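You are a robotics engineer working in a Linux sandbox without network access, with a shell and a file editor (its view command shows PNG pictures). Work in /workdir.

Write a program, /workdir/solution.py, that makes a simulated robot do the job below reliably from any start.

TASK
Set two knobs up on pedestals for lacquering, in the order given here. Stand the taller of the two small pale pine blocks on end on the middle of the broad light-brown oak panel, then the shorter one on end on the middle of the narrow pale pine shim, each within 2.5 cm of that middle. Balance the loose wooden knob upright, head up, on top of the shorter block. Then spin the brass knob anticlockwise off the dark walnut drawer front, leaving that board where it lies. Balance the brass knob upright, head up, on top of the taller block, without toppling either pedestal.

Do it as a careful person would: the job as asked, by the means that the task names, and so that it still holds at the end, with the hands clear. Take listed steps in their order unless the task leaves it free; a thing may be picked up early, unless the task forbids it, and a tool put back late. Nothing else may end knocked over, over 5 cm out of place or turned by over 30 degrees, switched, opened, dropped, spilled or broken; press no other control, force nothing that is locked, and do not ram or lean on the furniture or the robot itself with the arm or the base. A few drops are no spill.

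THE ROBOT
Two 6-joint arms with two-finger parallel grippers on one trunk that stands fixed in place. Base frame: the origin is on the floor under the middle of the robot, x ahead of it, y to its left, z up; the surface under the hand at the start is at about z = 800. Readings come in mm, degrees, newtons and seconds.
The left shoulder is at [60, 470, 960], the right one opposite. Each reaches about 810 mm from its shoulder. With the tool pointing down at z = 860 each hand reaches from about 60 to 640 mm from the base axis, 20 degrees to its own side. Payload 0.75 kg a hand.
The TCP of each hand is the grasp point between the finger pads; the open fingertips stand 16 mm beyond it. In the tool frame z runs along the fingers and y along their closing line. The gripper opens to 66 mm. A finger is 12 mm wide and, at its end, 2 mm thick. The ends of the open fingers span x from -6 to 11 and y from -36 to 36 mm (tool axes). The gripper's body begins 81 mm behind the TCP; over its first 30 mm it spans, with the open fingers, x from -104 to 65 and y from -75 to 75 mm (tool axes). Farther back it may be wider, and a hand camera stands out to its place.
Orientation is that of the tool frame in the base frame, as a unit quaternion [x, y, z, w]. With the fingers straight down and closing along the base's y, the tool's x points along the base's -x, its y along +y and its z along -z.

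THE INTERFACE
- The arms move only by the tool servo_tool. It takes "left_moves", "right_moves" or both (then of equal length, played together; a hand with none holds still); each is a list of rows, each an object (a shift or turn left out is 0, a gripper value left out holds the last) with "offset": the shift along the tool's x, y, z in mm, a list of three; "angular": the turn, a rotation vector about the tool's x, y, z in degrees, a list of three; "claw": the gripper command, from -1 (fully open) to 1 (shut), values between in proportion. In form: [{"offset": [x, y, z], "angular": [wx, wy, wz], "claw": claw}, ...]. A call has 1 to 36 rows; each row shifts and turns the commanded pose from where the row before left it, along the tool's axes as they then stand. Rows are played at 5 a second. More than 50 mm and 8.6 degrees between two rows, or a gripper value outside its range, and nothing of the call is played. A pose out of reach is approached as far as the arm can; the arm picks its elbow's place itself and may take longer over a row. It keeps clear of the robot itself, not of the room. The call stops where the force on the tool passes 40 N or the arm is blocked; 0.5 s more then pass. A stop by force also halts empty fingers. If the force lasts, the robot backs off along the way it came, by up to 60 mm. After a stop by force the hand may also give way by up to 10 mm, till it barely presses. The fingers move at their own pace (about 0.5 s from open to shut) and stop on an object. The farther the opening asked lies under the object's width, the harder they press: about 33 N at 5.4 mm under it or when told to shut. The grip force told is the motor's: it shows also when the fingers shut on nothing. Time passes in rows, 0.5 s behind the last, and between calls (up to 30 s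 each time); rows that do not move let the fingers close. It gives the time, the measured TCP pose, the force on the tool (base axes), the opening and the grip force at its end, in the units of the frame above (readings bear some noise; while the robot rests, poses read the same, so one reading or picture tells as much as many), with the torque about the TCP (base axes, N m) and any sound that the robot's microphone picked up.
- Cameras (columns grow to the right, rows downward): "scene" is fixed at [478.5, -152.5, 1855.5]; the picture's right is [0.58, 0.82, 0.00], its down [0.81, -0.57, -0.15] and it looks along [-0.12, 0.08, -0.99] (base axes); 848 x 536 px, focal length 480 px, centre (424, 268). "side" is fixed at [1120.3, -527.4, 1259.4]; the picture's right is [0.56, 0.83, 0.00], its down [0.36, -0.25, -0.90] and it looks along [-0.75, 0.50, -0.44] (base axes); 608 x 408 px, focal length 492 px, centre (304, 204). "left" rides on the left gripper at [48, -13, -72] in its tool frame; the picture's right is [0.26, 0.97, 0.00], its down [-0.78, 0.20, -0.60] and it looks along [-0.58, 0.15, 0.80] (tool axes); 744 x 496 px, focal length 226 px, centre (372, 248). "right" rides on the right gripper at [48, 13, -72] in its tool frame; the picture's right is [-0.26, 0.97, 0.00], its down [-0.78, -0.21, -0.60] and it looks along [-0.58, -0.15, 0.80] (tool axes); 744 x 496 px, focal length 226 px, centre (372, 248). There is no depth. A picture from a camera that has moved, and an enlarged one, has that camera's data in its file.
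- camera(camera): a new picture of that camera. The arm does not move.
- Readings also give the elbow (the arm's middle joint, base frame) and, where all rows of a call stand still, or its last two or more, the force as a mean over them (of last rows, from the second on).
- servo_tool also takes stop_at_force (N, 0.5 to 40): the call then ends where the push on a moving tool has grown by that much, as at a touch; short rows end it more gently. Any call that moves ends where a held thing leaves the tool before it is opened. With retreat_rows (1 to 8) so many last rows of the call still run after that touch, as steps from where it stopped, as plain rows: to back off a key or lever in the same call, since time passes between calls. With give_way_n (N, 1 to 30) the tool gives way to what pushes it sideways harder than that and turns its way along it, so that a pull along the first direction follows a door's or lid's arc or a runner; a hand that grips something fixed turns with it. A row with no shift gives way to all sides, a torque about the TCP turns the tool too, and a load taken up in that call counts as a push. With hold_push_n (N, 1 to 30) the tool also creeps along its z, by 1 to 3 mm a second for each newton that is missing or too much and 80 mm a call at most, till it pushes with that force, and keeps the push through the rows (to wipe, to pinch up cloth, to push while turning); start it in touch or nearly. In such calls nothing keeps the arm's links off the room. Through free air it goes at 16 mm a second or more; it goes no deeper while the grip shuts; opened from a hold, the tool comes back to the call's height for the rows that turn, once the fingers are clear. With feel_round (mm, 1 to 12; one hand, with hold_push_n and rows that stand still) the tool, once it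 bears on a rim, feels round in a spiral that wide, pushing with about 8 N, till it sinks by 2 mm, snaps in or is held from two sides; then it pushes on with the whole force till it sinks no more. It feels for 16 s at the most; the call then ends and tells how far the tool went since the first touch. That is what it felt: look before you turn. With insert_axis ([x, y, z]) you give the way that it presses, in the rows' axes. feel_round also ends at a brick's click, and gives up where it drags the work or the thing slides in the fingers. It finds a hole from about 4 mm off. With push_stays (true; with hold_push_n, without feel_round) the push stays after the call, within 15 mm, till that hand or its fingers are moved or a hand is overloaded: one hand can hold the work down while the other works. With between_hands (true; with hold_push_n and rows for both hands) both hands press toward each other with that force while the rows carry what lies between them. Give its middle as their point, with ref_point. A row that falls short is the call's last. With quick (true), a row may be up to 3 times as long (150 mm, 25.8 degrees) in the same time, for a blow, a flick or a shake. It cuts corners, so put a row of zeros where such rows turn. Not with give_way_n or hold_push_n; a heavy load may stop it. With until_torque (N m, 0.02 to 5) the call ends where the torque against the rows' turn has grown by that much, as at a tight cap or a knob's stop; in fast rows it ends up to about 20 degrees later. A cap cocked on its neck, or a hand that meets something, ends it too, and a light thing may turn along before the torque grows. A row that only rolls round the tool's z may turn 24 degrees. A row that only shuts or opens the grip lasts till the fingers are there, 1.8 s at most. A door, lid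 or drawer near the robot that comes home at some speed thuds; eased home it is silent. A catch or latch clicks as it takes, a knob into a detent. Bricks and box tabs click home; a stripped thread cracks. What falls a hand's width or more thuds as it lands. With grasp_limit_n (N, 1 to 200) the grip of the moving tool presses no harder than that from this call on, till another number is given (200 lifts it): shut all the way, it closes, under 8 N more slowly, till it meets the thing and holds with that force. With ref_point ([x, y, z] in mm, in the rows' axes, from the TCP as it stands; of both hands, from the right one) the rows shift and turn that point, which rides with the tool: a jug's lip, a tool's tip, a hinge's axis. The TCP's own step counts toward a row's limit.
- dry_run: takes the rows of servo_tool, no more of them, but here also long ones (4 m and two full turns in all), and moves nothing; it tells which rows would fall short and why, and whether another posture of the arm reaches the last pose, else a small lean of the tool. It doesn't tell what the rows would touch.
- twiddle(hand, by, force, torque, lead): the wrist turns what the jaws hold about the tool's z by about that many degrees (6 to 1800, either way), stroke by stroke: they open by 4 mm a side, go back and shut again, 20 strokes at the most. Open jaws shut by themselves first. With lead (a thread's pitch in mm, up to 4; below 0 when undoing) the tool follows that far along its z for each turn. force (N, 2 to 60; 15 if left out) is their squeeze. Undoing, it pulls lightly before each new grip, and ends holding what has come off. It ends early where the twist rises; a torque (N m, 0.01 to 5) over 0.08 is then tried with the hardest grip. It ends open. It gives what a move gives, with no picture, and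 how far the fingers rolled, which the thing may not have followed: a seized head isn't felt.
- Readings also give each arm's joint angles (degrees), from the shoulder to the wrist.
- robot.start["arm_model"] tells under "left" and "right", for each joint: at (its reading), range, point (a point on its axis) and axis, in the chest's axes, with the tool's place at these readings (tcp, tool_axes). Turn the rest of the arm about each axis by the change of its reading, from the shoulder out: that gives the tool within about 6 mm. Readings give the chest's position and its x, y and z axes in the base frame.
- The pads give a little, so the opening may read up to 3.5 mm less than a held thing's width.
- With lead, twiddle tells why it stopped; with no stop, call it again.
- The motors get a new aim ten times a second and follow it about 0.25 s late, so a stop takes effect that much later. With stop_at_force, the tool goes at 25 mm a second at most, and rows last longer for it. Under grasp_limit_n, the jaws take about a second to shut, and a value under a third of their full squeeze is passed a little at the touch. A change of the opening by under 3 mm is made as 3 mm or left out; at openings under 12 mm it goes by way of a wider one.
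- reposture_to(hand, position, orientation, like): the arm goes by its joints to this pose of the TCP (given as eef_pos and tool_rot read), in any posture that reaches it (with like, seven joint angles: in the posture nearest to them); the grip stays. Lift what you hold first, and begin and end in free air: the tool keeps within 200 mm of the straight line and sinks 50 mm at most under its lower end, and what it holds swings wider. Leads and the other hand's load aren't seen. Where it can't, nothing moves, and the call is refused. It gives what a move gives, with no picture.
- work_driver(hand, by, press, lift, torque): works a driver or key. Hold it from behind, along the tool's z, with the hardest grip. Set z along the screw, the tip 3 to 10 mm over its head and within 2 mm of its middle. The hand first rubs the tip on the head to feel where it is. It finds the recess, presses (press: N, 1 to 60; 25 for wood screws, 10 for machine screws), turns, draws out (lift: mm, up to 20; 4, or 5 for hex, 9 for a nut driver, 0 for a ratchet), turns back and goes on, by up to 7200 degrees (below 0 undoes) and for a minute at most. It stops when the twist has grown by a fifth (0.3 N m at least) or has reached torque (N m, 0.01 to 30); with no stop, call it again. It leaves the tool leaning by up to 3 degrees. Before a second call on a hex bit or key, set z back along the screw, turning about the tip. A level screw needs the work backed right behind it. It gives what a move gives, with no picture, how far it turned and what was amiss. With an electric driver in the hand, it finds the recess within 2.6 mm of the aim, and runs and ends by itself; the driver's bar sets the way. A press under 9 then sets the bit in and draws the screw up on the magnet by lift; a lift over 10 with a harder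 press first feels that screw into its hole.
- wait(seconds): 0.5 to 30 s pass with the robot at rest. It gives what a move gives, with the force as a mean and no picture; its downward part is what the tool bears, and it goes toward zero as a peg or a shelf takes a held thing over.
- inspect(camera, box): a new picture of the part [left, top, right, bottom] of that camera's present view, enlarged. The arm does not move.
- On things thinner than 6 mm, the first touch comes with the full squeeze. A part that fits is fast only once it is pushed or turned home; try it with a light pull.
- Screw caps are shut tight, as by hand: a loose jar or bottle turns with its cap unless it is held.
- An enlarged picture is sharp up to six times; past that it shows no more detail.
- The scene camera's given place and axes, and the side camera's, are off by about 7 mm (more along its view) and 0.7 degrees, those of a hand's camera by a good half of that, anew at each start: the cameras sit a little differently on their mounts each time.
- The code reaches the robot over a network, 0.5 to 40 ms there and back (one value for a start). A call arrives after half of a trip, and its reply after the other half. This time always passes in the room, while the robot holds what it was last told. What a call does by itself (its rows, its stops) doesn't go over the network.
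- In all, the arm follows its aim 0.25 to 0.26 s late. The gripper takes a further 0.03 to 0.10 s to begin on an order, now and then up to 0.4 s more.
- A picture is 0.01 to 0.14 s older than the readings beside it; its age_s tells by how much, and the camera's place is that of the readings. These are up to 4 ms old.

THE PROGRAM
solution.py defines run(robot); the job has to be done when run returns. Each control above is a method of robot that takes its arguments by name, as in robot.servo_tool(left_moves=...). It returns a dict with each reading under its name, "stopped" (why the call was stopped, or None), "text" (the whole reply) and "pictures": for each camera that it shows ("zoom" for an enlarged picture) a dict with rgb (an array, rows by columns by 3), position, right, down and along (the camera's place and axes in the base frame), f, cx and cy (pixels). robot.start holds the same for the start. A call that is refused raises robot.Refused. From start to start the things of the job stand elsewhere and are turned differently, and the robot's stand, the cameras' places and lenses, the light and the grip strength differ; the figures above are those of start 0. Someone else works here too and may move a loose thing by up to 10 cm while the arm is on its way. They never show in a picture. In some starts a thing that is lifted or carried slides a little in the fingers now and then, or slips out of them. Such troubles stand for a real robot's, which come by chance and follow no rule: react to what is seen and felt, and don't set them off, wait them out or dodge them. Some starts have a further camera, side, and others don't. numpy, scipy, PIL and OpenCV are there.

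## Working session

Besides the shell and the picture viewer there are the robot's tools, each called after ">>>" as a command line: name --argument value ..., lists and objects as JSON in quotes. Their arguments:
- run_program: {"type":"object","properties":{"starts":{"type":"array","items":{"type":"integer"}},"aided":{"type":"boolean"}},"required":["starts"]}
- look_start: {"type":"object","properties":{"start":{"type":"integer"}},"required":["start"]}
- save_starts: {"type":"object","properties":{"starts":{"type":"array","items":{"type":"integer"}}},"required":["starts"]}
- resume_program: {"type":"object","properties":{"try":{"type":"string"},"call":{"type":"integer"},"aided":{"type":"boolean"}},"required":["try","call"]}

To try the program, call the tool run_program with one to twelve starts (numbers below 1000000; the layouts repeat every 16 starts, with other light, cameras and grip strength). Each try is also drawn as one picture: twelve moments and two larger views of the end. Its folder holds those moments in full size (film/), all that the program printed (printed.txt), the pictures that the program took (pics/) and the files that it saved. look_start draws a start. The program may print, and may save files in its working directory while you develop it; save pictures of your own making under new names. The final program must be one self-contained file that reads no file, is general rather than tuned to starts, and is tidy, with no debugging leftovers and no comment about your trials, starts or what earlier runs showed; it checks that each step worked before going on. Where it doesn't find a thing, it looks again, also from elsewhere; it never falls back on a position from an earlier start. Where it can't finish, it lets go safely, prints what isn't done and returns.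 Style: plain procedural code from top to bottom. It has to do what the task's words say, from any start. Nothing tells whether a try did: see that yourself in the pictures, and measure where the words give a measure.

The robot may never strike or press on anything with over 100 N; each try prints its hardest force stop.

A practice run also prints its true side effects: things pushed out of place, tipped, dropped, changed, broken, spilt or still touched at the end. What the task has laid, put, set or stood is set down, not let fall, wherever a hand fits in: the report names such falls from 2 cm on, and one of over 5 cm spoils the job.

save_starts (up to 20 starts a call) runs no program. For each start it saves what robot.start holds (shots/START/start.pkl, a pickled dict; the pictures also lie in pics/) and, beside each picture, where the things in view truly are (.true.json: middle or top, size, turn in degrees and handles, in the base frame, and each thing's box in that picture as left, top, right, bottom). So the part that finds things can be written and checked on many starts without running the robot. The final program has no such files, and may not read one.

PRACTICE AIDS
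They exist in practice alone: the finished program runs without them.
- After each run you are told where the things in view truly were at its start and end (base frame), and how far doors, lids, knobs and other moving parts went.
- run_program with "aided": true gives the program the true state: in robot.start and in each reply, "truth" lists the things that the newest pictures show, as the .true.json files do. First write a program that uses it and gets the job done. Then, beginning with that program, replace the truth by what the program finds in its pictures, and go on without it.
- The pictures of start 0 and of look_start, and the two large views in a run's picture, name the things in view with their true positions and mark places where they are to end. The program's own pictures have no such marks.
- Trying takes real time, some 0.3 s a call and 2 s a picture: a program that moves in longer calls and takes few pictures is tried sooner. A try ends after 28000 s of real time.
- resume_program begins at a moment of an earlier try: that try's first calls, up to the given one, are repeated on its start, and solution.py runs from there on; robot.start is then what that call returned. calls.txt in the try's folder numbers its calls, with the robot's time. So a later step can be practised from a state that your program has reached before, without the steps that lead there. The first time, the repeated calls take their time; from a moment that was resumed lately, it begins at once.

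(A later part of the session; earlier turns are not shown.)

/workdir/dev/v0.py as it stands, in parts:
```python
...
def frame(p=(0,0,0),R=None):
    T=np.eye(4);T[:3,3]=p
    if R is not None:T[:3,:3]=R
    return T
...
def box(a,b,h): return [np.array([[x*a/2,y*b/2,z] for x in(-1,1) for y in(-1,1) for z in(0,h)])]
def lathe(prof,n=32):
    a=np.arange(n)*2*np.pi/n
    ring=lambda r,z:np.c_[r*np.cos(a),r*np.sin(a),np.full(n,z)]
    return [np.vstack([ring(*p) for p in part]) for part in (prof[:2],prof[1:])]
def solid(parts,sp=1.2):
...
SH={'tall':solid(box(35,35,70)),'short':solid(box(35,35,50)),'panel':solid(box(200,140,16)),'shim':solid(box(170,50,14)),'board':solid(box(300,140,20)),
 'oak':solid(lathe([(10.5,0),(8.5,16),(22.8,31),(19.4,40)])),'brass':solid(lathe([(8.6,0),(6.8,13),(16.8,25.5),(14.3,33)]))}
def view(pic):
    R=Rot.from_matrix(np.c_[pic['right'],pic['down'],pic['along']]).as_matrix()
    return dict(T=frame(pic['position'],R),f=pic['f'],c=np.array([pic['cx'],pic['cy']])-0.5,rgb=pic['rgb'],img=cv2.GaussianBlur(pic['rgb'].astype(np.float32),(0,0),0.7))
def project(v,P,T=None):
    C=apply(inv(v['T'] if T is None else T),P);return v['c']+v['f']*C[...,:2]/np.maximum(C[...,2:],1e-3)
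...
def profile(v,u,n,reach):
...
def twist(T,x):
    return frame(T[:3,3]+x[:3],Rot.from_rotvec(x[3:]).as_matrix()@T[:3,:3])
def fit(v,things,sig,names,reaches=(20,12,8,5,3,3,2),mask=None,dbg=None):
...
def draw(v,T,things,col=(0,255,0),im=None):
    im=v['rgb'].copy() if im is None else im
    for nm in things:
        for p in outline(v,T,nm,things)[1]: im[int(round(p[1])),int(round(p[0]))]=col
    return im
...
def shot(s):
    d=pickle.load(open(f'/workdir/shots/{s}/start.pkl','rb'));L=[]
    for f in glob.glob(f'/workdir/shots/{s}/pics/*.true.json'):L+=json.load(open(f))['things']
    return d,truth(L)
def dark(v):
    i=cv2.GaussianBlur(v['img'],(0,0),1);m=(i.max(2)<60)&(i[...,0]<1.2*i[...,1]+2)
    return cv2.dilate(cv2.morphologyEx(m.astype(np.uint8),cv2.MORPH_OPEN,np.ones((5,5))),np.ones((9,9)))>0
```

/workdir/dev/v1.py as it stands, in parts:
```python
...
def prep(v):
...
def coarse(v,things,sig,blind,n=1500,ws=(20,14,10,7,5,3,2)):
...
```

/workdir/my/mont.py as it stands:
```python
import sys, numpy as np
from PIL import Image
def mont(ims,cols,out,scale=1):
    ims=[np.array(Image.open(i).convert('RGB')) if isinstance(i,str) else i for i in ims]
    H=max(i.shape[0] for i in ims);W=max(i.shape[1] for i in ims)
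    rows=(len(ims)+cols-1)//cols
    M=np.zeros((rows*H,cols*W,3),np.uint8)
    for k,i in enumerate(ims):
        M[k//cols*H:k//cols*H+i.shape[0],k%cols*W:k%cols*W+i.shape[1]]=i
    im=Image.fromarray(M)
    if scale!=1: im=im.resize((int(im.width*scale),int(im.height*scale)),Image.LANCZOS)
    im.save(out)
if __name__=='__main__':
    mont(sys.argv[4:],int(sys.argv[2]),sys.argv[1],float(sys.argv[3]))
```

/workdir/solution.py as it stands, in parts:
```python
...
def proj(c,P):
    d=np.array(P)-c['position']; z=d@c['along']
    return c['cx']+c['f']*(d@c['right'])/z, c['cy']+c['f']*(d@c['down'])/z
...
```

View /workdir/my/a.png

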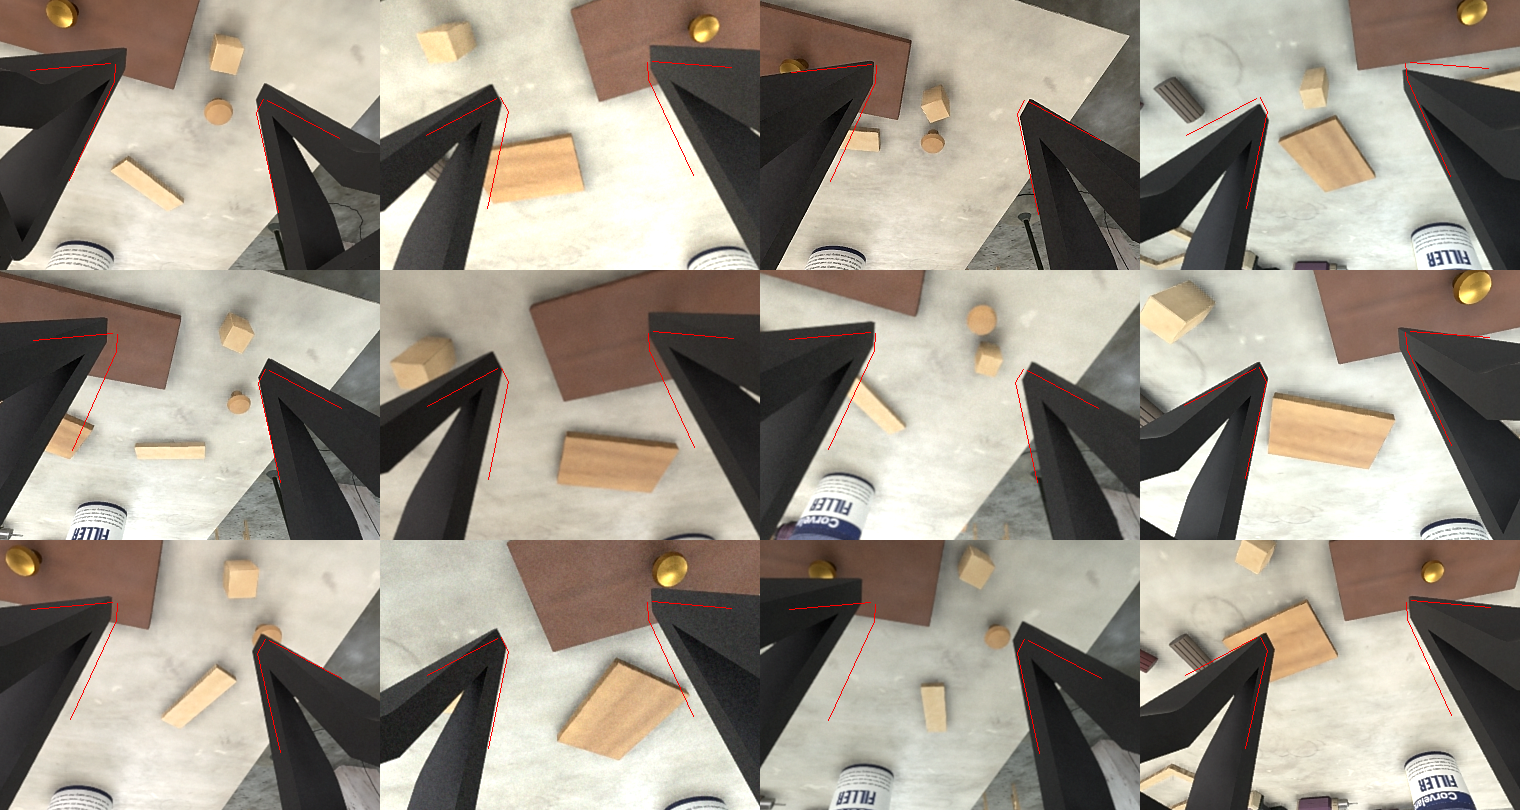

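```bash
cd /workdir/dev; cat > t5.py <<'EOF'
from v1 import *
import warnings; warnings.simplefilter('ignore')
from scipy.optimize import least_squares
from scipy.sparse import lil_matrix
np.set_printoptions(suppress=True,precision=2,linewidth=200)
data=pickle.load(open('fing.pkl','rb'))
for h in('left','right'):
    M=np.mean([v['T'] for v in data if v['h']==h],axis=0);M[:3,:3]=Rot.from_matrix(M[:3,:3]).as_matrix();print(h,M[:3,3])
    for v in data:
        if v['h']==h:v['T']=M
def segs(g):
    xa,xb,xc,th,yd,xd,zt=g;o=[]
    for s in(1,-1):
        o+=[((xa,33*s,zt),(xb,33*s,zt)),((xb,33*s,zt),(xc,33*s,-30)),((xa,(33+th)*s,zt),(xd,yd*s,-15))]
    return np.array(o)
TS=[np.linspace(.25,.75,5),np.linspace(.08,1,20),np.linspace(.1,.9,16)]*2
def pts(g):
    S=segs(g);return np.vstack([a+t[:,None]*(b-a) for (a,b),t in zip(S,TS)]),np.vstack([np.tile(b-a,(len(t),1)) for (a,b),t in zip(S,TS)])
g=np.array([5,-3,-12,2,48,12,16.]);rng=np.random.default_rng(0)
def nrm(v,T,g):
    P,D=pts(g);u=project(v,P,T);t=project(v,P+.01*D,T)-u;n=np.c_[-t[:,1],t[:,0]];n/=np.linalg.norm(n,axis=1)[:,None]
    c=project(v,np.c_[0*P[:,0],38*np.sign(P[:,1]),0*P[:,0]],T);return P,u,n*np.sign(((u-c)*n).sum(1))[:,None]
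for v in data:
    v['img']=cv2.GaussianBlur(v['rgb'].astype(np.float32),(0,0),.7)
    P,u,n=nrm(v,v['T'],g);X=rng.normal(size=(3000,3))*4
    for w in(4,3,2,2):
        U=project(v,P[None]-X[:,None]);f=lambda q:cv2.remap(v['L'],q[...,0].astype('f4'),q[...,1].astype('f4'),1)
        sc=np.clip(f(U+w*n)-f(U-w*n),-.5,.5).mean(1);b=X[np.argsort(-sc)[:10]].mean(0);X=b+rng.normal(size=(500,3))*w/3
    v['x']=np.r_[b,0,0,0]
for it,reach in enumerate((5,3,2)):
    for v in data:
        P,u,n=nrm(v,twist(v['T'],v['x']),g);s,G,acc=profile(v,u,n,reach);k=np.clip(G.argmax(1),1,len(s)-2);i=np.arange(len(u));a,b,c=G[i,k-1],G[i,k],G[i,k+1]
        v['e']=u+n*(s[k]+np.clip(.25*(a-c)/(a-2*b+c),-.5,.5))[:,None]
    def res(z):
        out=[];S=segs(z[:7]);idx=np.concatenate([[i]*len(t) for i,t in enumerate(TS)])
        for v,x in zip(data,z[7:].reshape(-1,6)):
            q=project(v,S,twist(v['T'],x))[idx];t=q[:,1]-q[:,0];t/=np.linalg.norm(t,axis=1)[:,None];e=v['e']-q[:,0]
            r=(e[:,0]*t[:,1]-e[:,1]*t[:,0])/.3;out+=[np.sign(r)*np.sqrt(np.log1p(r*r)),x/[3,3,3,.005,.005,.005]]
        return np.concatenate(out)
    m=len(data[0]['e'])+6;sp=lil_matrix((m*len(data),7+6*len(data)));sp[:,:7]=1
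    for i in range(len(data)):sp[i*m:i*m+m,7+6*i:13+6*i]=1
    z=np.r_[g,np.concatenate([v['x'] for v in data])]
    from scipy.optimize._numdiff import approx_derivative
    for k in range(12):
        J=approx_derivative(res,z,sparsity=sp).toarray();z-=.7*np.linalg.solve(J.T@J+np.eye(len(z))*1e-3,J.T@res(z))
    g=z[:7];X=z[7:].reshape(-1,6)
    for v,x in zip(data,X):v['x']=x
    print(g,np.mean(res(z)**2),X[::2].mean(0),X[1::2].mean(0),X.std(0)[:3],np.degrees(X.std(0)[3:]))
print(np.sort((res(z).reshape(len(data),-1)**2).mean(1))[-8:],abs(X).max(0))
pickle.dump({(v['s'],v['h']):twist(v['T'],v['x']) for v in data},open('mounts.pkl','wb'))
print(X[:2])
EOF
python3 t5.py
cat > t6.py <<'EOF'
from v1 import *
import v0,warnings; warnings.simplefilter('ignore')
from scipy.optimize import minimize
np.set_printoptions(suppress=True,precision=2,linewidth=200)
LOG=pickle.load(open('/workdir/runs/002_start0/log.pkl','rb'));d,th=shot(0)
v=view(d['pictures']['side']);prep(v);T0,_=coarse(v,th,[7,7,7,.7,.7,.7],dark(v))
T,t2,info=fit(dict(v,T=T0),th,{'cam':[7,7,7,.7,.7,.7],**{n:[.3,.3,0,0,0,.3] for n in th}},['tall','short','panel','shim','board'],reaches=(4,3,2,2));print(info,T[:3,3]-v['T'][:3,3])
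Z=[view(r['pictures']['zoom']) for n,k,r in LOG if n=='inspect'];ims=[]
for nm,z,p0 in(('brass',Z[0],[8.6,6.8,13,16.8,25.5,14.3,33]),('oak',Z[1],[10.5,8.5,16,22.4,31,19.4,40])):
    z['T']=T
    def cost(p,show=False):
        SH[nm]=solid(lathe([(p[0],0),(p[1],p[2]),(p[3],p[4]),(p[5],p[6])]),.6);dbg={}
        T2,t3,info=fit(z,{nm:th[nm]},{'cam':[0,0,0,.1,.1,.1]},[nm],reaches=(8,5,4),dbg=dbg)
        if show:ims.append(draw(z,T2,t3)[80:330,150:460]);print(info)
        return np.mean(np.log1p(np.minimum(dbg['res']**2,16)))
    r=minimize(cost,p0,method='Nelder-Mead',options=dict(maxfev=400,initial_simplex=np.vstack([p0,p0+np.eye(7)*.8])));print(nm,r.x,r.fun);cost(r.x,True)
mont(ims,2,'/workdir/my/a.png',2)
EOF
python3 t6.py
```

```text
left [ 48.18 -12.8  -71.4 ]
right [ 48.25  12.83 -73.  ]
[ 8.92 -1.92 -9.91 -2.11 38.79 17.31 17.24] 0.613693014042649 [-0.08  2.8  -0.16  0.02 -0.    0.  ] [ 0.08 -2.09  0.16 -0.02  0.   -0.  ] [2.54 3.13 3.69] [1.41 0.38 0.26]
[ 8.95 -1.94 -9.91 -2.45 39.   17.27 17.23] 0.6578791201084051 [-0.05  2.84 -0.14  0.02 -0.    0.  ] [ 0.05 -2.15  0.14 -0.02  0.   -0.  ] [2.6  3.15 3.7 ] [1.44 0.33 0.27]
[ 8.92 -1.94 -9.91 -2.34 38.95 17.29 17.23] 0.6568719367666479 [-0.05  2.84 -0.14  0.02 -0.    0.  ] [ 0.05 -2.15  0.14 -0.02  0.   -0.  ] [2.59 3.14 3.71] [1.44 0.33 0.27]
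[0.87 0.87 0.87 0.89 0.97 0.98 1.03 1.37] [ 6.66  6.77 10.56  0.04  0.01  0.01]
[[ 1.68  1.05 -9.55  0.02 -0.01  0.  ]
 [-3.8  -3.36  3.72 -0.02 -0.   -0.01]]
{'tall': (36, 0.97, 0.24), 'short': (33, 0.88, -0.17), 'panel': (161, 0.98, -0.1), 'shim': (91, 0.98, -0.24), 'board': (135, 0.9, -0.3)} [2.88 0.02 2.86]
brass [ 9.15  7.08 12.9  16.66 25.52 14.37 32.82] 0.338772149846939
{'brass': (230, 0.83, -0.09)}
oak [10.85  8.69 16.02 22.49 31.25 19.34 39.82] 0.38029720425091407
{'oak': (276, 0.73, -0.01)}
```

View /workdir/my/a.png

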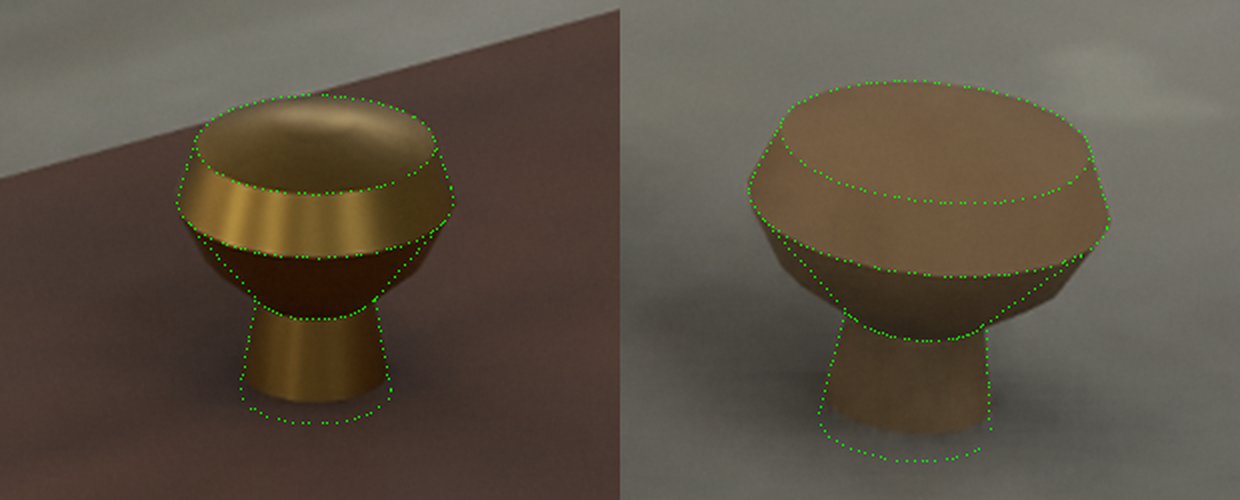

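```bash
cd /workdir/dev; python3 - <<'EOF'
s=open('t5.py').read()
s=s.replace("xa,xb,xc,th,yd,xd,zt=g","xa,xb,xc,yc,yd,xd,zt,xe=g").replace("(xc,33*s,-30)","(xc,yc*s,-30)").replace("((xa,(33+th)*s,zt)","((xe,35*s,zt)").replace("[5,-3,-12,2,48,12,16.]","[5,-3,-12,33,48,12,16.,5]")
s=s.replace("z[:7]","z[:8]").replace("z[7:]","z[8:]").replace("7+6*len","8+6*len").replace("sp[:,:7]","sp[:,:8]").replace("7+6*i:13+6*i","8+6*i:14+6*i")
s+="\nprint(res(z).reshape(len(data),-1)[::2].mean(0).round(1))"
open('t5.py','w').write(s)
s=open('t6.py').read()
s=s.replace("[8.6,6.8,13,16.8,25.5,14.3,33]","[8.6,6.8,10.5,13.5,17,16.8,23,14.3,30,7]").replace("[10.5,8.5,16,22.4,31,19.4,40]","[10.5,8.5,12.5,18,20,22.4,28,19.4,36.5,10]")
s=s.replace("(p[5],p[6])])","(p[5],p[6]),(p[7],p[8]),(p[9],33 if nm=='brass' else 40)])").replace("np.eye(7)","np.eye(10)").replace("maxfev=400","maxfev=800")
open('t6.py','w').write(s)
EOF
python3 t5.py; python3 t6.py
```

```text
left [ 48.18 -12.8  -71.4 ]
right [ 48.25  12.83 -73.  ]
[  5.    -1.95 -18.12  37.31  48.02  14.42  16.63   7.79] 0.16567614674316744 [-0.04  0.44 -0.13  0.   -0.   -0.  ] [ 0.04  0.42  0.13 -0.    0.    0.  ] [3.05 2.23 3.75] [0.21 0.22 0.28]
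[  5.    -1.94 -18.19  37.34  47.92  14.45  16.63   7.8 ] 0.16482395839158204 [-0.03  0.43 -0.13  0.   -0.   -0.  ] [ 0.03  0.47  0.13 -0.    0.    0.  ] [3.05 2.23 3.75] [0.22 0.23 0.29]
[  5.    -1.94 -18.21  37.35  47.93  14.45  16.65   7.79] 0.13862777699575332 [-0.02  0.41 -0.15  0.   -0.   -0.  ] [ 0.02  0.47  0.15 -0.    0.    0.  ] [3.04 2.24 3.74] [0.22 0.23 0.29]
[0.24 0.24 0.25 0.26 0.26 0.27 0.28 0.29] [ 7.9   5.25 11.28  0.01  0.01  0.01]
[[ 1.7  -1.44 -9.85  0.   -0.01 -0.  ]
 [-4.48 -0.81  3.32  0.    0.   -0.01]]
[-0.1 -0.1 -0.  -0.1 -0.  -0.   0.   0.   0.1  0.1  0.1  0.1  0.1  0.1  0.1  0.   0.  -0.   0.  -0.1 -0.1 -0.2 -0.4 -0.5 -0.4 -0.2 -0.1 -0.1 -0.1 -0.1 -0.1 -0.1 -0.1 -0.1 -0.   0.   0.   0.1  0.1
  0.2  0.2 -0.3 -0.2 -0.1 -0.   0.   0.2  0.2  0.1  0.   0.1  0.1  0.   0.   0.   0.  -0.  -0.   0.   0.   0.  -0.1  0.   0.  -0.   0.  -0.1 -0.1 -0.1 -0.1 -0.  -0.  -0.  -0.1 -0.  -0.  -0.   0.
 -0.  -0.   0.1  0.1 -0.   0.1 -0.   0.2 -0.1 -0.5]
{'tall': (36, 0.97, 0.24), 'short': (33, 0.88, -0.17), 'panel': (161, 0.98, -0.1), 'shim': (91, 0.98, -0.24), 'board': (135, 0.9, -0.3)} [2.88 0.02 2.86]
brass [ 8.71  7.11 10.34 13.78 16.66 16.76 23.09 14.33 30.24  7.02] 0.0854672803355855
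{'brass': (226, 0.99, -0.03)}
oak [10.42  8.57 12.51 18.33 19.83 22.66 27.94 19.26 36.42 10.36] 0.11461593697468495
{'oak': (275, 0.93, -0.01)}
```

View /workdir/my/a.png

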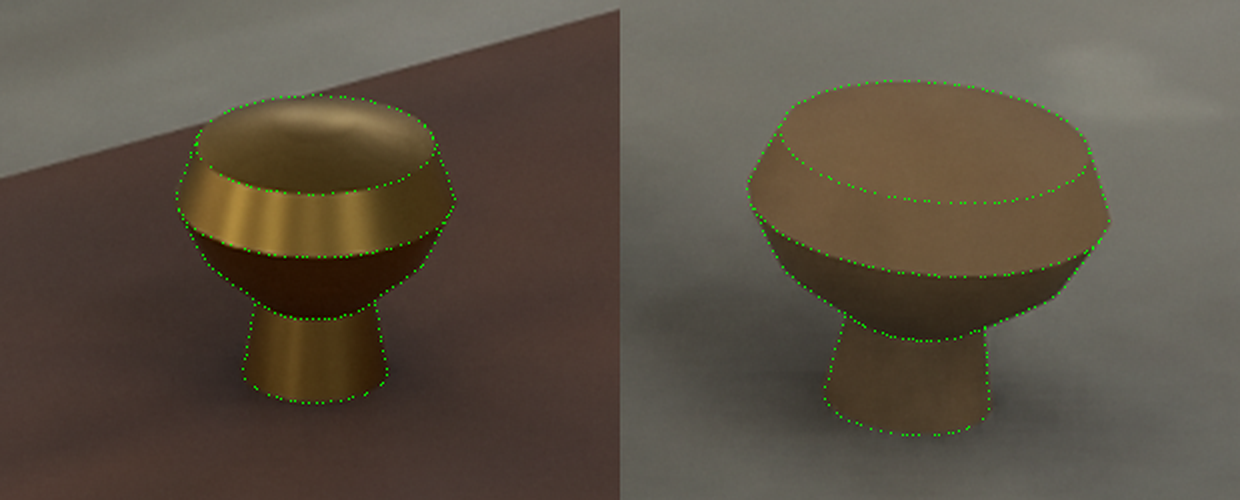

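```bash
cd /workdir/dev; df -h /workdir | tail -1; cat > t7.py <<'EOF'
from v1 import *
import warnings; warnings.simplefilter('ignore')
ims=[];rays=[]
for s,c,px in((4,'scene',(139,140)),(3,'scene',(184,141)),(8,'scene',(248,76)),(0,'scene',(165,338)),(10,'scene',(165,211))):
    d,th=shot(s);v=view(d['pictures'][c]);T,t2,info=fit(v,th,{'cam':[7,7,10,.7,.7,.7]},list(th),mask=dark(v),reaches=(10,8,5,3,2,2,1.5))
    r=T[:3,:3]@np.r_[(np.array(px)-v['c'])/v['f'],1];rays.append((T[:3,3],r/np.linalg.norm(r)))
A=sum(np.eye(3)-np.outer(r,r) for p,r in rays);b=sum((np.eye(3)-np.outer(r,r))@p for p,r in rays);X=np.linalg.solve(A,b);print(X)
SH['plat']=solid(box(400,-2*X[1],50))
for s in (0,4,2,5):
    d,th=shot(s);v=view(d['pictures']['side']);prep(v);T,_=coarse(v,th,[7,7,7,.7,.7,.7],dark(v))
    ims.append(cv2.convertScaleAbs(draw(v,T,{'plat':frame((X[0]-200,0,X[2]-50))}),alpha=1.6))
mont(ims,2,'/workdir/my/a.png')
EOF
python3 t7.py
```

```text
/dev/vda        252G  1.9G   80G   3% /
[ 172.65340795 -599.31774814  831.32711708]
```

View /workdir/my/a.png

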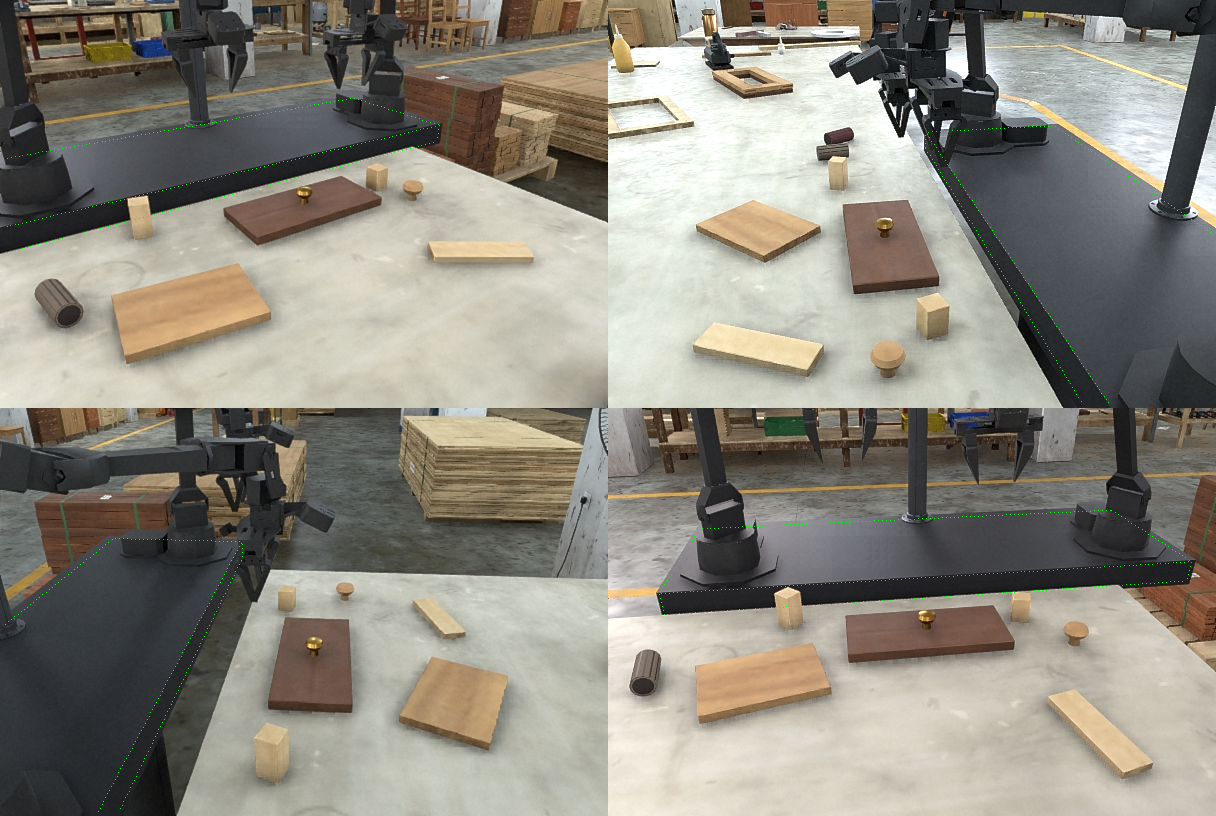

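```bash
cd /workdir/dev; cat > p1_models.py <<'EOF'
"""Stand two pine blocks on their boards and balance a knob on each.

The scene camera finds the things. The arms' readings are only rough, so each
grasp and each setting down is steered by the hand's camera: the things'
outlines are fitted to its picture, which tells where the fingers truly are.
Poses are 4 x 4 matrices in mm; a thing's origin is the middle of its foot.
"""
from types import SimpleNamespace

import cv2
import numpy as np
from numpy.linalg import inv, norm
from scipy.spatial import ConvexHull
from scipy.spatial.transform import Rotation


class Setback(Exception):
    """A step did not work; the table has to be looked over anew."""


# ---------------------------------------------------------------- geometry

def pose(at=(0, 0, 0), axes='z', angles=0):
    """A pose from a place and Euler angles in degrees."""
    result = np.eye(4)
    result[:3, :3] = Rotation.from_euler(axes, angles, degrees=True).as_matrix()
    result[:3, 3] = at
    return result


def carry(frame, points):
    """Points given in a frame, expressed in that frame's parent."""
    return np.asarray(points) @ frame[:3, :3].T + frame[:3, 3]


def raised(frame, height):
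    return pose((0, 0, height)) @ frame


def nudge(step, pivot):
    """The motion of a shift and a rotation vector (degrees) about a pivot."""
    motion = np.eye(4)
    motion[:3, :3] = Rotation.from_rotvec(step[3:], degrees=True).as_matrix()
    motion[:3, 3] = pivot + step[:3] - motion[:3, :3] @ pivot
    return motion


def turn_of(frame):
    return Rotation.from_matrix(frame[:3, :3]).as_rotvec(degrees=True)


def lean_of(frame):
    return np.degrees(np.arccos(np.clip(frame[2, 2], -1, 1)))


def bearing(vector):
    return np.degrees(np.arctan2(vector[1], vector[0]))


def apart(a, b):
    """The level distance between two poses."""
    return norm(a[:2, 3] - b[:2, 3])


def block(xs, ys, zs):
    return np.array([(x, y, z) for x in xs for y in ys for z in zs], float)


def rings(profile, sides=24):
    angles = np.arange(sides) * 2 * np.pi / sides
    return np.array([(r * np.cos(a), r * np.sin(a), z) for r, z in profile for a in angles])


def solid(stuff, parts, **more):
    """A body of convex parts: their faces, and points strewn along their edges."""
    faces, samples = [], []
    for corners in parts:
        hull = ConvexHull(corners)
        normals = hull.equations[:, :3]
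        faces.append(np.unique(hull.equations.round(5), axis=0))
        for i, neighbours in enumerate(hull.neighbors):
            for k, j in enumerate(neighbours):
                if j > i and normals[i] @ normals[j] < 0.999:
                    a, b = corners[np.delete(hull.simplices[i], k)]
                    count = max(1, round(norm(b - a) / 1.2))
                    samples += [(a + (n + 0.5) / count * (b - a), (b - a) / count,
                                 normals[i], normals[j]) for n in range(count)]
    return SimpleNamespace(stuff=stuff, parts=parts, corners=np.vstack(parts), faces=faces,
                           edges=np.array(samples), **more)


def cuboid(stuff, length, width, height, leans=(0,)):
    corners = block((-length / 2, length / 2), (-width / 2, width / 2), (0, height))
    return solid(stuff, [corners], size=np.array((length, width, height), float),
                 leans=leans, round=False)


def knob(stuff, profile):
    """A turned knob from (radius, height) pairs; it stands, lies or rests on its head."""
    radius, rim = max(profile)
    lying = np.degrees(np.arctan2(rim, radius - profile[0][0]))
    return solid(stuff, [rings(profile[:2]), rings(profile[1:])], rim=rim, round=True,
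                 size=np.array((2 * radius, 2 * radius, profile[-1][1])), leans=(0, lying, 175))


def finger(side, sections):
    """Part of a finger from sections (z, x from, x to, y from, y to), y from its pad."""
    return solid('black', [np.vstack([block(s[1:3], side * np.array(s[3:]), s[:1])
                                      for s in sections])])


# ------------------------------------------------------ the things, the robot

TABLE = 800.0
TIP = (16.6, -1.9, 7.8, 0.0, 2.0)
WAIST = (-15.0, -12.95, 14.45, 2.95, 14.9)
ROOT = (-62.0, -32.0, 30.0, 6.0, 50.0)
SHAPES = {
    'tall block': cuboid('pine', 35, 35, 70, leans=(0, 90)),
    'short block': cuboid('pine', 35, 35, 50, leans=(0, 90)),
    'shim': cuboid('pine', 170, 50, 14),
    'panel': cuboid('oak', 200, 140, 16),
    'drawer front': cuboid('walnut', 300, 140, 20),
    'wooden knob': knob('oak', [(10.5, 0), (8.6, 12.5), (18.4, 20), (22.7, 28),
                                (19.3, 36.5), (5, 40)]),
    'brass knob': knob('brass', [(8.7, 0), (7.1, 10.3), (13.8, 16.6), (16.8, 23.1),
                                 (14.3, 30.2), (4, 33)]),
    'finger 1': finger(1, (TIP, WAIST)),
    'finger -1': finger(-1, (TIP, WAIST)),
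    'knuckle 1': finger(1, (WAIST, ROOT)),
    'knuckle -1': finger(-1, (WAIST, ROOT)),
    'stand': cuboid('black', 400, 1200, 32),
}
BOARDS = ('drawer front', 'panel', 'shim')
BLOCKS = ('tall block', 'short block')
KNOBS = ('wooden knob', 'brass knob')
STEPS = (('tall block', 'panel'), ('short block', 'shim'),
         ('wooden knob', 'short block'), ('brass knob', 'tall block'))
SIDES = {'left': 1, 'right': -1}
OPEN = 66.0


def fingers(tool, gap, parts=('finger', 'knuckle')):
    return {f'{part} {side}': tool @ pose((0, side * gap / 2, 0))
            for part in parts for side in (1, -1)}


def middle(name, frame):
    return carry(frame, (0, 0, SHAPES[name].size[2] / 2))


def top(name, frame):
    return frame @ pose((0, 0, SHAPES[name].size[2]))


def resting(name, spot, yaw=0, lean=0):
    """The pose of a thing whose middle is over a spot and whose lowest point is level with it."""
    frame = pose(axes='ZY', angles=(yaw, lean))
    low = carry(frame, SHAPES[name].corners)[:, 2].min()
    return pose(np.asarray(spot) - (*middle(name, frame)[:2], low)) @ frame


def over(name, frame, points, margin=0.0):
    """Which points lie over a standing thing's footprint, grown by a margin."""
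    return (abs(carry(inv(frame), points)[..., :2]) < SHAPES[name].size[:2] / 2 + margin).all(-1)


EOF
cat > p2_vision.py <<'EOF'
# ---------------------------------------------------------------- pictures

def view_of(picture, grey=None):
    """Prepare a picture: its camera, its materials by tint against the table, its edges."""
    camera = pose(picture['position'])
    axes = np.c_[picture['right'], picture['down'], picture['along']]
    camera[:3, :3] = Rotation.from_matrix(axes).as_matrix()
    sharp = cv2.GaussianBlur(picture['rgb'].astype(np.float32), (0, 0), 0.7)
    soft = cv2.GaussianBlur(sharp, (0, 0), 1.0)
    tint = -np.diff(np.log(soft + 4))
    if grey is None:
        grey, pale = np.array((0.02, 0.08)), tint[soft[..., 1] > 70][::7]
        for span in (0.12, 0.06, 0.03):
            grey = np.median(np.vstack([pale[norm(pale - grey, axis=1) < span], grey]), axis=0)
    warm, red = (tint - grey) @ (0.6, 0.8), (tint - grey) @ (0.8, -0.6)
    stuff = {'pine': (warm > 0.10) & (warm < 0.36) & (abs(red) < 0.07),
             'oak': (warm > 0.22) & (warm < 0.55) & (abs(red) < 0.08),
             'walnut': (red > 0.07) & (warm > 0.08),
             'brass': (warm > 0.45) | (warm > 0.2) & (red < -0.05),
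             'black': (soft.max(2) < 80) & (red < 0.07)}
    light = np.log(soft + 10)
    mean = light.mean(2, keepdims=True)
    layers = np.dstack([mean, 2 * (light - mean)])
    dx, dy = cv2.Sobel(layers, -1, 1, 0), cv2.Sobel(layers, -1, 0, 1)
    slope = 250 * np.sqrt(((dx + 1j * dy) ** 2).sum(2))
    edges = cv2.Canny(slope.real.astype(np.int16), slope.imag.astype(np.int16), 30, 60,
                      L2gradient=True) > 0
    return SimpleNamespace(camera=camera, f=picture['f'], sharp=sharp, grey=grey, stuff=stuff,
                           centre=np.array((picture['cx'], picture['cy'])) - 0.5, warm=warm,
                           size=np.array(edges.shape[::-1]), distances={},
                           edges=np.argwhere(edges)[:, ::-1], slants=np.angle(slope[edges]))


def project(view, points):
    seen = carry(inv(view.camera), points)
    return view.centre + view.f * seen[..., :2] / np.maximum(seen[..., 2:], 1.0)


def on_level(view, pixels, height):
    """Where the rays through some pixels meet a level plane."""
    rays = np.c_[(pixels - view.centre) / view.f, np.ones(len(pixels))] @ view.camera[:3, :3].T
    eye = view.camera[:3, 3]
    return eye + rays * (height - eye[2]) / np.minimum(rays[:, 2:], -0.01)


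def cells(view, pixels):
    """The rows and columns of the picture that are nearest to some pixels."""
    whole = np.clip(pixels + 0.5, 0, view.size - 1).astype(int)
    return whole[..., 1], whole[..., 0]


def edge_distances(view, stuff):
    """For 16 directions: how far each pixel is from an edge of that material facing so."""
    if stuff not in view.distances:
        maps = []
        for facing in np.arange(16) * np.pi / 8:
            out = np.array((np.cos(facing), np.sin(facing)))
            edges = view.edges[abs(np.cos(view.slants - facing)) > 0.92]
            for depth in (2.5, 4):
                edges = edges[view.stuff[stuff][cells(view, edges - depth * out)]]
            blank = np.ones(view.size[::-1], np.uint8)
            blank[cells(view, edges)] = 0
            far = np.minimum(cv2.distanceTransform(blank, cv2.DIST_L2, 3), 99)
            maps.append(np.pad(far[1:-1, 1:-1].round().astype(np.uint8), 1, constant_values=12))
        view.distances[stuff] = np.array(maps)
    return view.distances[stuff]


def hidden(eye, points, things):
    """Which points lie behind one of the things."""
    covered = np.zeros(len(points), bool)
    for name, frame in things.items():
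        start, ends = carry(inv(frame), eye), carry(inv(frame), points)
        for faces in SHAPES[name].faces:
            a = faces[:, :3] @ start + faces[:, 3] + 0.15
            b = ends @ faces[:, :3].T + faces[:, 3] + 0.15
            crossing = a / (a - b + 1e-12)
            covered |= (np.where(b < a, crossing, 0).max(1, initial=0)
                        < np.where(b > a, crossing, 1).min(1, initial=1))
    return covered


def outline(view, name, frame, others, most):
    """Points on a thing's visible edges, their outward normals in the picture,
    and which of them belong to its silhouette."""
    eye = view.camera[:3, 3]
    edges = SHAPES[name].edges
    front = (edges[:, 2:] * (carry(inv(frame), eye) - edges[:, :1])).sum(2) > 0
    rim = front[:, 0] != front[:, 1]
    keep = rim | front.all(1) & ((edges[:, 2] * edges[:, 3]).sum(1) < 0.8)
    edges, rim = edges[keep], rim[keep]
    points = carry(frame, edges[:, 0])
    pixels = project(view, points)
    along = project(view, carry(frame, edges[:, 0] + edges[:, 1])) - pixels
    out = project(view, carry(frame, edges[:, 0] + 0.1 * edges[:, 2:].sum(1))) - pixels
    length = norm(along, axis=1) + 1e-9
    normals = along[:, ::-1] * (1, -1) / length[:, None]
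    normals *= np.sign((normals * out).sum(1, keepdims=True))
    keep = np.flatnonzero(((pixels > 5) & (pixels < view.size - 6)).all(1))
    spacing = max(3, length[keep].sum() / most)
    keep = keep[np.diff(np.cumsum(length[keep]) // spacing, prepend=0) > 0]
    keep = keep[~hidden(eye, points[keep], {**others, name: frame})]
    return points[keep], normals[keep], rim[keep]


def likeness(view, name, points, normals, blur):
    """How well each of many placings of an outline lies on the picture's edges."""
    facing = np.round(np.arctan2(normals[:, 1], normals[:, 0]) * 8 / np.pi).astype(int) % 16
    far = edge_distances(view, SHAPES[name].stuff)[(facing, *cells(view, project(view, points)))]
    return (1 / (1 + (far / blur) ** 2)).mean(-1)


def align(view, things, others, pivot, spread):
    """Search for the common motion that lays the things roughly on the picture's edges."""
    outlines = {}
    for name, frame in things.items():
        points, normals, rim = outline(view, name, frame, {**things, **others}, 60)
        if rim.sum() > 5:
            outlines[name] = points[rim], normals[rim], norm(project(view, points).std(0)) ** 0.5
    total = sum(weight for _, _, weight in outlines.values())
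    random = np.random.default_rng(0)
    trials = random.normal(size=(3000, 6))
    for blur in (20, 14, 10, 7, 5, 3, 2, 2):
        steps = trials * spread
        turns = Rotation.from_rotvec(-steps[:, 3:], degrees=True).as_matrix()
        score = -0.003 * (trials ** 2).sum(1)
        for name, (points, normals, weight) in outlines.items():
            moved = (points - pivot) @ turns + pivot + steps[:, None, :3]
            score += weight / total * likeness(view, name, moved, normals, blur)
        best = trials[np.argsort(-score)[:60]]
        a, b, c = best[random.integers(60, size=(3, 1200))]
        trials = np.vstack([best, a + 0.6 * (b - c) + 0.03 * random.normal(size=a.shape)])
    return nudge(best[0] * spread, pivot)


def edges_across(view, stuff, pixels, normals, reach):
    """Edges of a material on short lines across an outline: their offsets and strengths."""
    offsets = np.arange(-reach - 1.5, reach + 1.6, 0.5)
    lines = pixels[:, None] + offsets[:, None] * normals[:, None]
    along = normals[:, None, ::-1] * (1, -1)
    colour = np.mean([cv2.remap(view.sharp, (lines + k * along).astype(np.float32), None,
                                cv2.INTER_LINEAR, borderMode=cv2.BORDER_REPLICATE)
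                      for k in range(-2, 3)], axis=0)
    change = (colour[:, 4:] - colour[:, :-4]) / (colour.mean(1, keepdims=True) + 10)
    strength = np.sqrt(change.mean(2) ** 2 + 12 * change.var(2))
    a, b, c = strength[:, :-2], strength[:, 1:-1], strength[:, 2:]
    inside = view.stuff[stuff][cells(view, lines[:, 3:-3] - 3 * normals[:, None])]
    peak = (b >= a) & (b > c) & (b > 0.02) & inside
    return (offsets[3:-3] + peak * 0.25 * (a - c) / np.minimum(a - 2 * b + c, -1e-9),
            peak * np.minimum(b / 0.12, 1))


def refine(view, things, others, pivot, spread, slack=None):
    """Fit outlines to nearby edges. The things move together by about spread, and each
    on its own by its slack. Gives the common motion, the new poses and, for each thing,
    the share of its visible silhouette that lies on edges."""
    slack = slack or {}
    scale = np.concatenate([spread, *(slack.get(name, np.zeros(6)) for name in things)])
    motion, gone = np.eye(4), np.zeros(len(scale))
    for reach in (6, 4, 2.5, 2):
        effects, found, owners = [], [], []
        for k, (name, frame) in enumerate(things.items(), 1):
            points, normals, rim = outline(view, name, frame, {**things, **others}, 160)
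            if rim.sum() < 8:
                continue
            found.append(edges_across(view, SHAPES[name].stuff, project(view, points),
                                      normals, 2 * reach))
            seen = carry(inv(view.camera), points)
            pull = np.c_[normals, -(normals * seen[:, :2]).sum(1) / seen[:, 2]]
            pull = view.f / seen[:, 2:] * pull @ view.camera[:3, :3].T
            effect = np.zeros((len(points), len(things) + 1, 6))
            for slot, about in ((0, pivot), (k, frame[:3, 3])):
                effect[:, slot] = np.c_[pull, np.radians(np.cross(points - about, pull))]
            effects.append(effect.reshape(len(points), -1) * scale)
            owners.append(k * rim)
        if not effects:
            return motion, things, dict.fromkeys(things, 0.0)
        effect, owners = np.vstack(effects), np.concatenate(owners)
        offsets, strengths = np.concatenate(found, axis=1)
        step, each = np.zeros(len(scale)), np.arange(len(effect))
        for width in reach * np.array((1, 0.8, 0.6, 0.5, 0.4)):
            misses = offsets - (effect @ step)[:, None]
            pick = each, (strengths * np.exp(-0.5 * (misses / width) ** 2)).argmax(1)
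            weight = (strengths[pick] / (1 + (2 * misses[pick] / width) ** 2) / width) ** 2
            step = np.linalg.solve(effect.T * weight @ effect + np.eye(len(scale)),
                                   effect.T @ (weight * offsets[pick]) - gone)
        gone += step
        common, *own = (step * scale).reshape(-1, 6)
        motion = nudge(common, pivot) @ motion
        things = {name: nudge(common, pivot) @ nudge(alone, frame[:3, 3]) @ frame
                  for alone, (name, frame) in zip(own, things.items())}
    hits = (strengths[pick] > 0.25) & (abs(offsets[pick] - effect @ step) < 1.3)
    return motion, things, {name: hits[owners == k].sum() / max(1, (owners == k).sum())
                            for k, name in enumerate(things, 1)}


def fit(view, things, others, pivot, spread, slack=None):
    """Search roughly, then refine."""
    rough = align(view, things, others, pivot, spread)
    things = {name: rough @ frame for name, frame in things.items()}
    fine, things, shares = refine(view, things, others, pivot, spread, slack)
    return fine @ rough, things, shares


def loose(shift, turn):
    return np.repeat((shift, turn), 3).astype(float)


def sliding(shift, turn):
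    return np.array((shift, shift, 0, 0, 0, turn), float)


EOF
cat > p3_survey.py <<'EOF'
# ---------------------------------------------------------- finding the things

def surfaces(world, name):
    """What a thing may rest on, as (name, height); None is the table."""
    bearers = () if name in BOARDS else BOARDS + BLOCKS * (name in KNOBS)
    return [(None, TABLE)] + [(other, top(other, world[other])[2, 3]) for other in bearers
                              if other in world and lean_of(world[other]) < 10]


def spots_on(view, name, world, bearer, height, rise):
    """A grid of spots on a surface over which the picture shows the thing's material."""
    mask = view.stuff[SHAPES[name].stuff].astype(np.uint8)
    room = cv2.distanceTransform(cv2.medianBlur(mask, 5), cv2.DIST_L2, 3)
    if name in BOARDS:
        mask = cv2.morphologyEx((room > 3).astype(np.uint8), cv2.MORPH_CLOSE, np.ones((45, 45)))
    else:
        mask = room > 3
    grid = 6 if name in BOARDS else 2.5
    spots = on_level(view, 2 * np.argwhere(mask[::2, ::2])[:, ::-1], height + rise)
    spots = spots[(spots[:, 0] > 190) & (spots[:, 0] < 900) & (abs(spots[:, 1]) < 700)]
    spots = np.unique((spots[:, :2] / grid).round(), axis=0) * grid
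    spots = np.c_[spots, np.full(len(spots), height)]
    if bearer:
        return spots[over(bearer, world[bearer], spots)]
    for other, _ in surfaces(world, name)[1:]:
        spots = spots[~over(other, world[other], spots)]
    return spots


def search(view, name, world):
    """Likely poses of a thing in a picture, for each surface and each way to rest on it."""
    shape = SHAPES[name]
    guesses = []
    for bearer, height in surfaces(world, name):
        for lean in shape.leans:
            rise = middle(name, resting(name, (0, 0, 0), 0, lean))[2]
            spots = spots_on(view, name, world, bearer, height, rise)
            if not len(spots):
                continue
            if shape.round:
                yaws = range(0, 360, 15) if 30 < lean < 150 else [0]
            else:
                yaws = range(0, 180, 4) if name in BOARDS else range(0, 90 + lean, 10)
            centre, tries = np.median(spots, axis=0), []
            for yaw in yaws:
                points, normals, _ = outline(view, name, resting(name, centre, yaw, lean), {}, 50)
                if len(points) > 10:
                    score = likeness(view, name, points + (spots - centre)[:, None], normals, 3)
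                    tries.append((score.max(), resting(name, spots[score.argmax()], yaw, lean)))
            guesses += sorted(tries, key=lambda guess: -guess[0])[:1]
    return [frame for score, frame in guesses if score > 0.4]


def filled(view, name, frame):
    """The share of a thing's image that shows its material."""
    mask = np.zeros(view.size[::-1], np.uint8)
    for part in SHAPES[name].parts:
        corners = project(view, carry(frame, part)).round().astype(np.int32)
        cv2.fillConvexPoly(mask, cv2.convexHull(corners), 1)
    return view.stuff[SHAPES[name].stuff][mask > 0].sum() / max(1, mask.sum())


def sightings(view, name, world):
    """Fitted poses of a thing that lie wholly in a picture, as (merit, name, pose)."""
    found = []
    for guess in search(view, name, world) + ([world[name]] if name in world else []):
        spread = sliding(6, 8)
        if name in KNOBS and lean_of(guess) > 10:
            spread += (0, 0, 1, 6, 6, 0)
        _, fitted, shares = refine(view, {name: guess}, {}, middle(name, guess), spread)
        pixels = project(view, carry(fitted[name], SHAPES[name].corners))
        if name in BOARDS or ((pixels > 0) & (pixels < view.size)).all():
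            merit = shares[name] * min(1, 0.2 + filled(view, name, fitted[name]))
            found.append((merit, name, fitted[name]))
    return found


def enlarged(job, camera, view, spot):
    """An enlarged picture of the surroundings of a spot; None if it is out of view."""
    centre = project(view, spot)
    if ((centre < 0) | (centre > view.size)).any():
        return None
    share = 150 * view.f / norm(spot - view.camera[:3, 3]) / view.size[1]
    size = (view.size * min(share, 1)).round()
    corner = np.clip((centre - size / 2).round(), 0, view.size - size)
    reply = job.robot.inspect(camera=camera, box=[int(v) for v in (*corner, *corner + size)])
    close = view_of(reply['pictures']['zoom'], view.grey)
    close.camera = view.camera
    return close


def patches(view, world):
    """The places of the patches of wood or brass that the boards don't account for."""
    spots = []
    for stuff, board in (('pine', 'shim'), ('oak', 'panel'), ('brass', None)):
        mask = view.stuff[stuff] & ((view.warm < 0.27) == (stuff == 'pine'))
        mask = mask.astype(np.uint8)
        if board in world:
            corners = project(view, carry(world[board], SHAPES[board].corners))
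            cv2.fillConvexPoly(mask, cv2.convexHull(corners.round().astype(np.int32)), 0)
        mask = cv2.morphologyEx(mask, cv2.MORPH_OPEN, np.ones((5, 5)))
        spots += list(on_level(view, cv2.connectedComponentsWithStats(mask)[3][1:], TABLE + 30))
    return [spot for spot in spots if 190 < spot[0] < 900 and abs(spot[1]) < 700]


def find_boards(job, view):
    """Find the boards and, by their known sizes, correct the fixed camera's pose."""
    boards = {}
    for name in BOARDS:
        merit, _, frame = max(sightings(view, name, job.world), key=lambda s: s[0],
                              default=(0, name, None))
        trace('board', name, merit)
        if merit > 0.5:
            boards[name] = frame
    motion, boards, _ = refine(view, boards, {}, view.camera[:3, 3],
                               np.array((0, 0, 10, 0.6, 0.6, 0)),
                               dict.fromkeys(boards, sliding(30, 3)))
    view.camera = inv(motion) @ view.camera
    return {name: inv(motion) @ frame for name, frame in boards.items()}


def find_pieces(job, camera, view, found):
    """Add the blocks and knobs that a camera shows, each judged in an enlarged picture."""
    missing = [name for name in BLOCKS + KNOBS if name not in found]
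    world = {**job.world, **found}
    spots = [middle(name, world[name]) for name in missing if name in world] + patches(view, world)
    boards = [middle(name, found[name]) for name in BOARDS if name in found]
    visited, seen, chosen = [], [], {}
    for count, spot in enumerate(spots + boards):
        if count >= len(spots) and len(chosen) == len(missing):
            break
        if any(norm((spot - other)[:2]) < 30 for other in visited):
            continue
        visited.append(spot)
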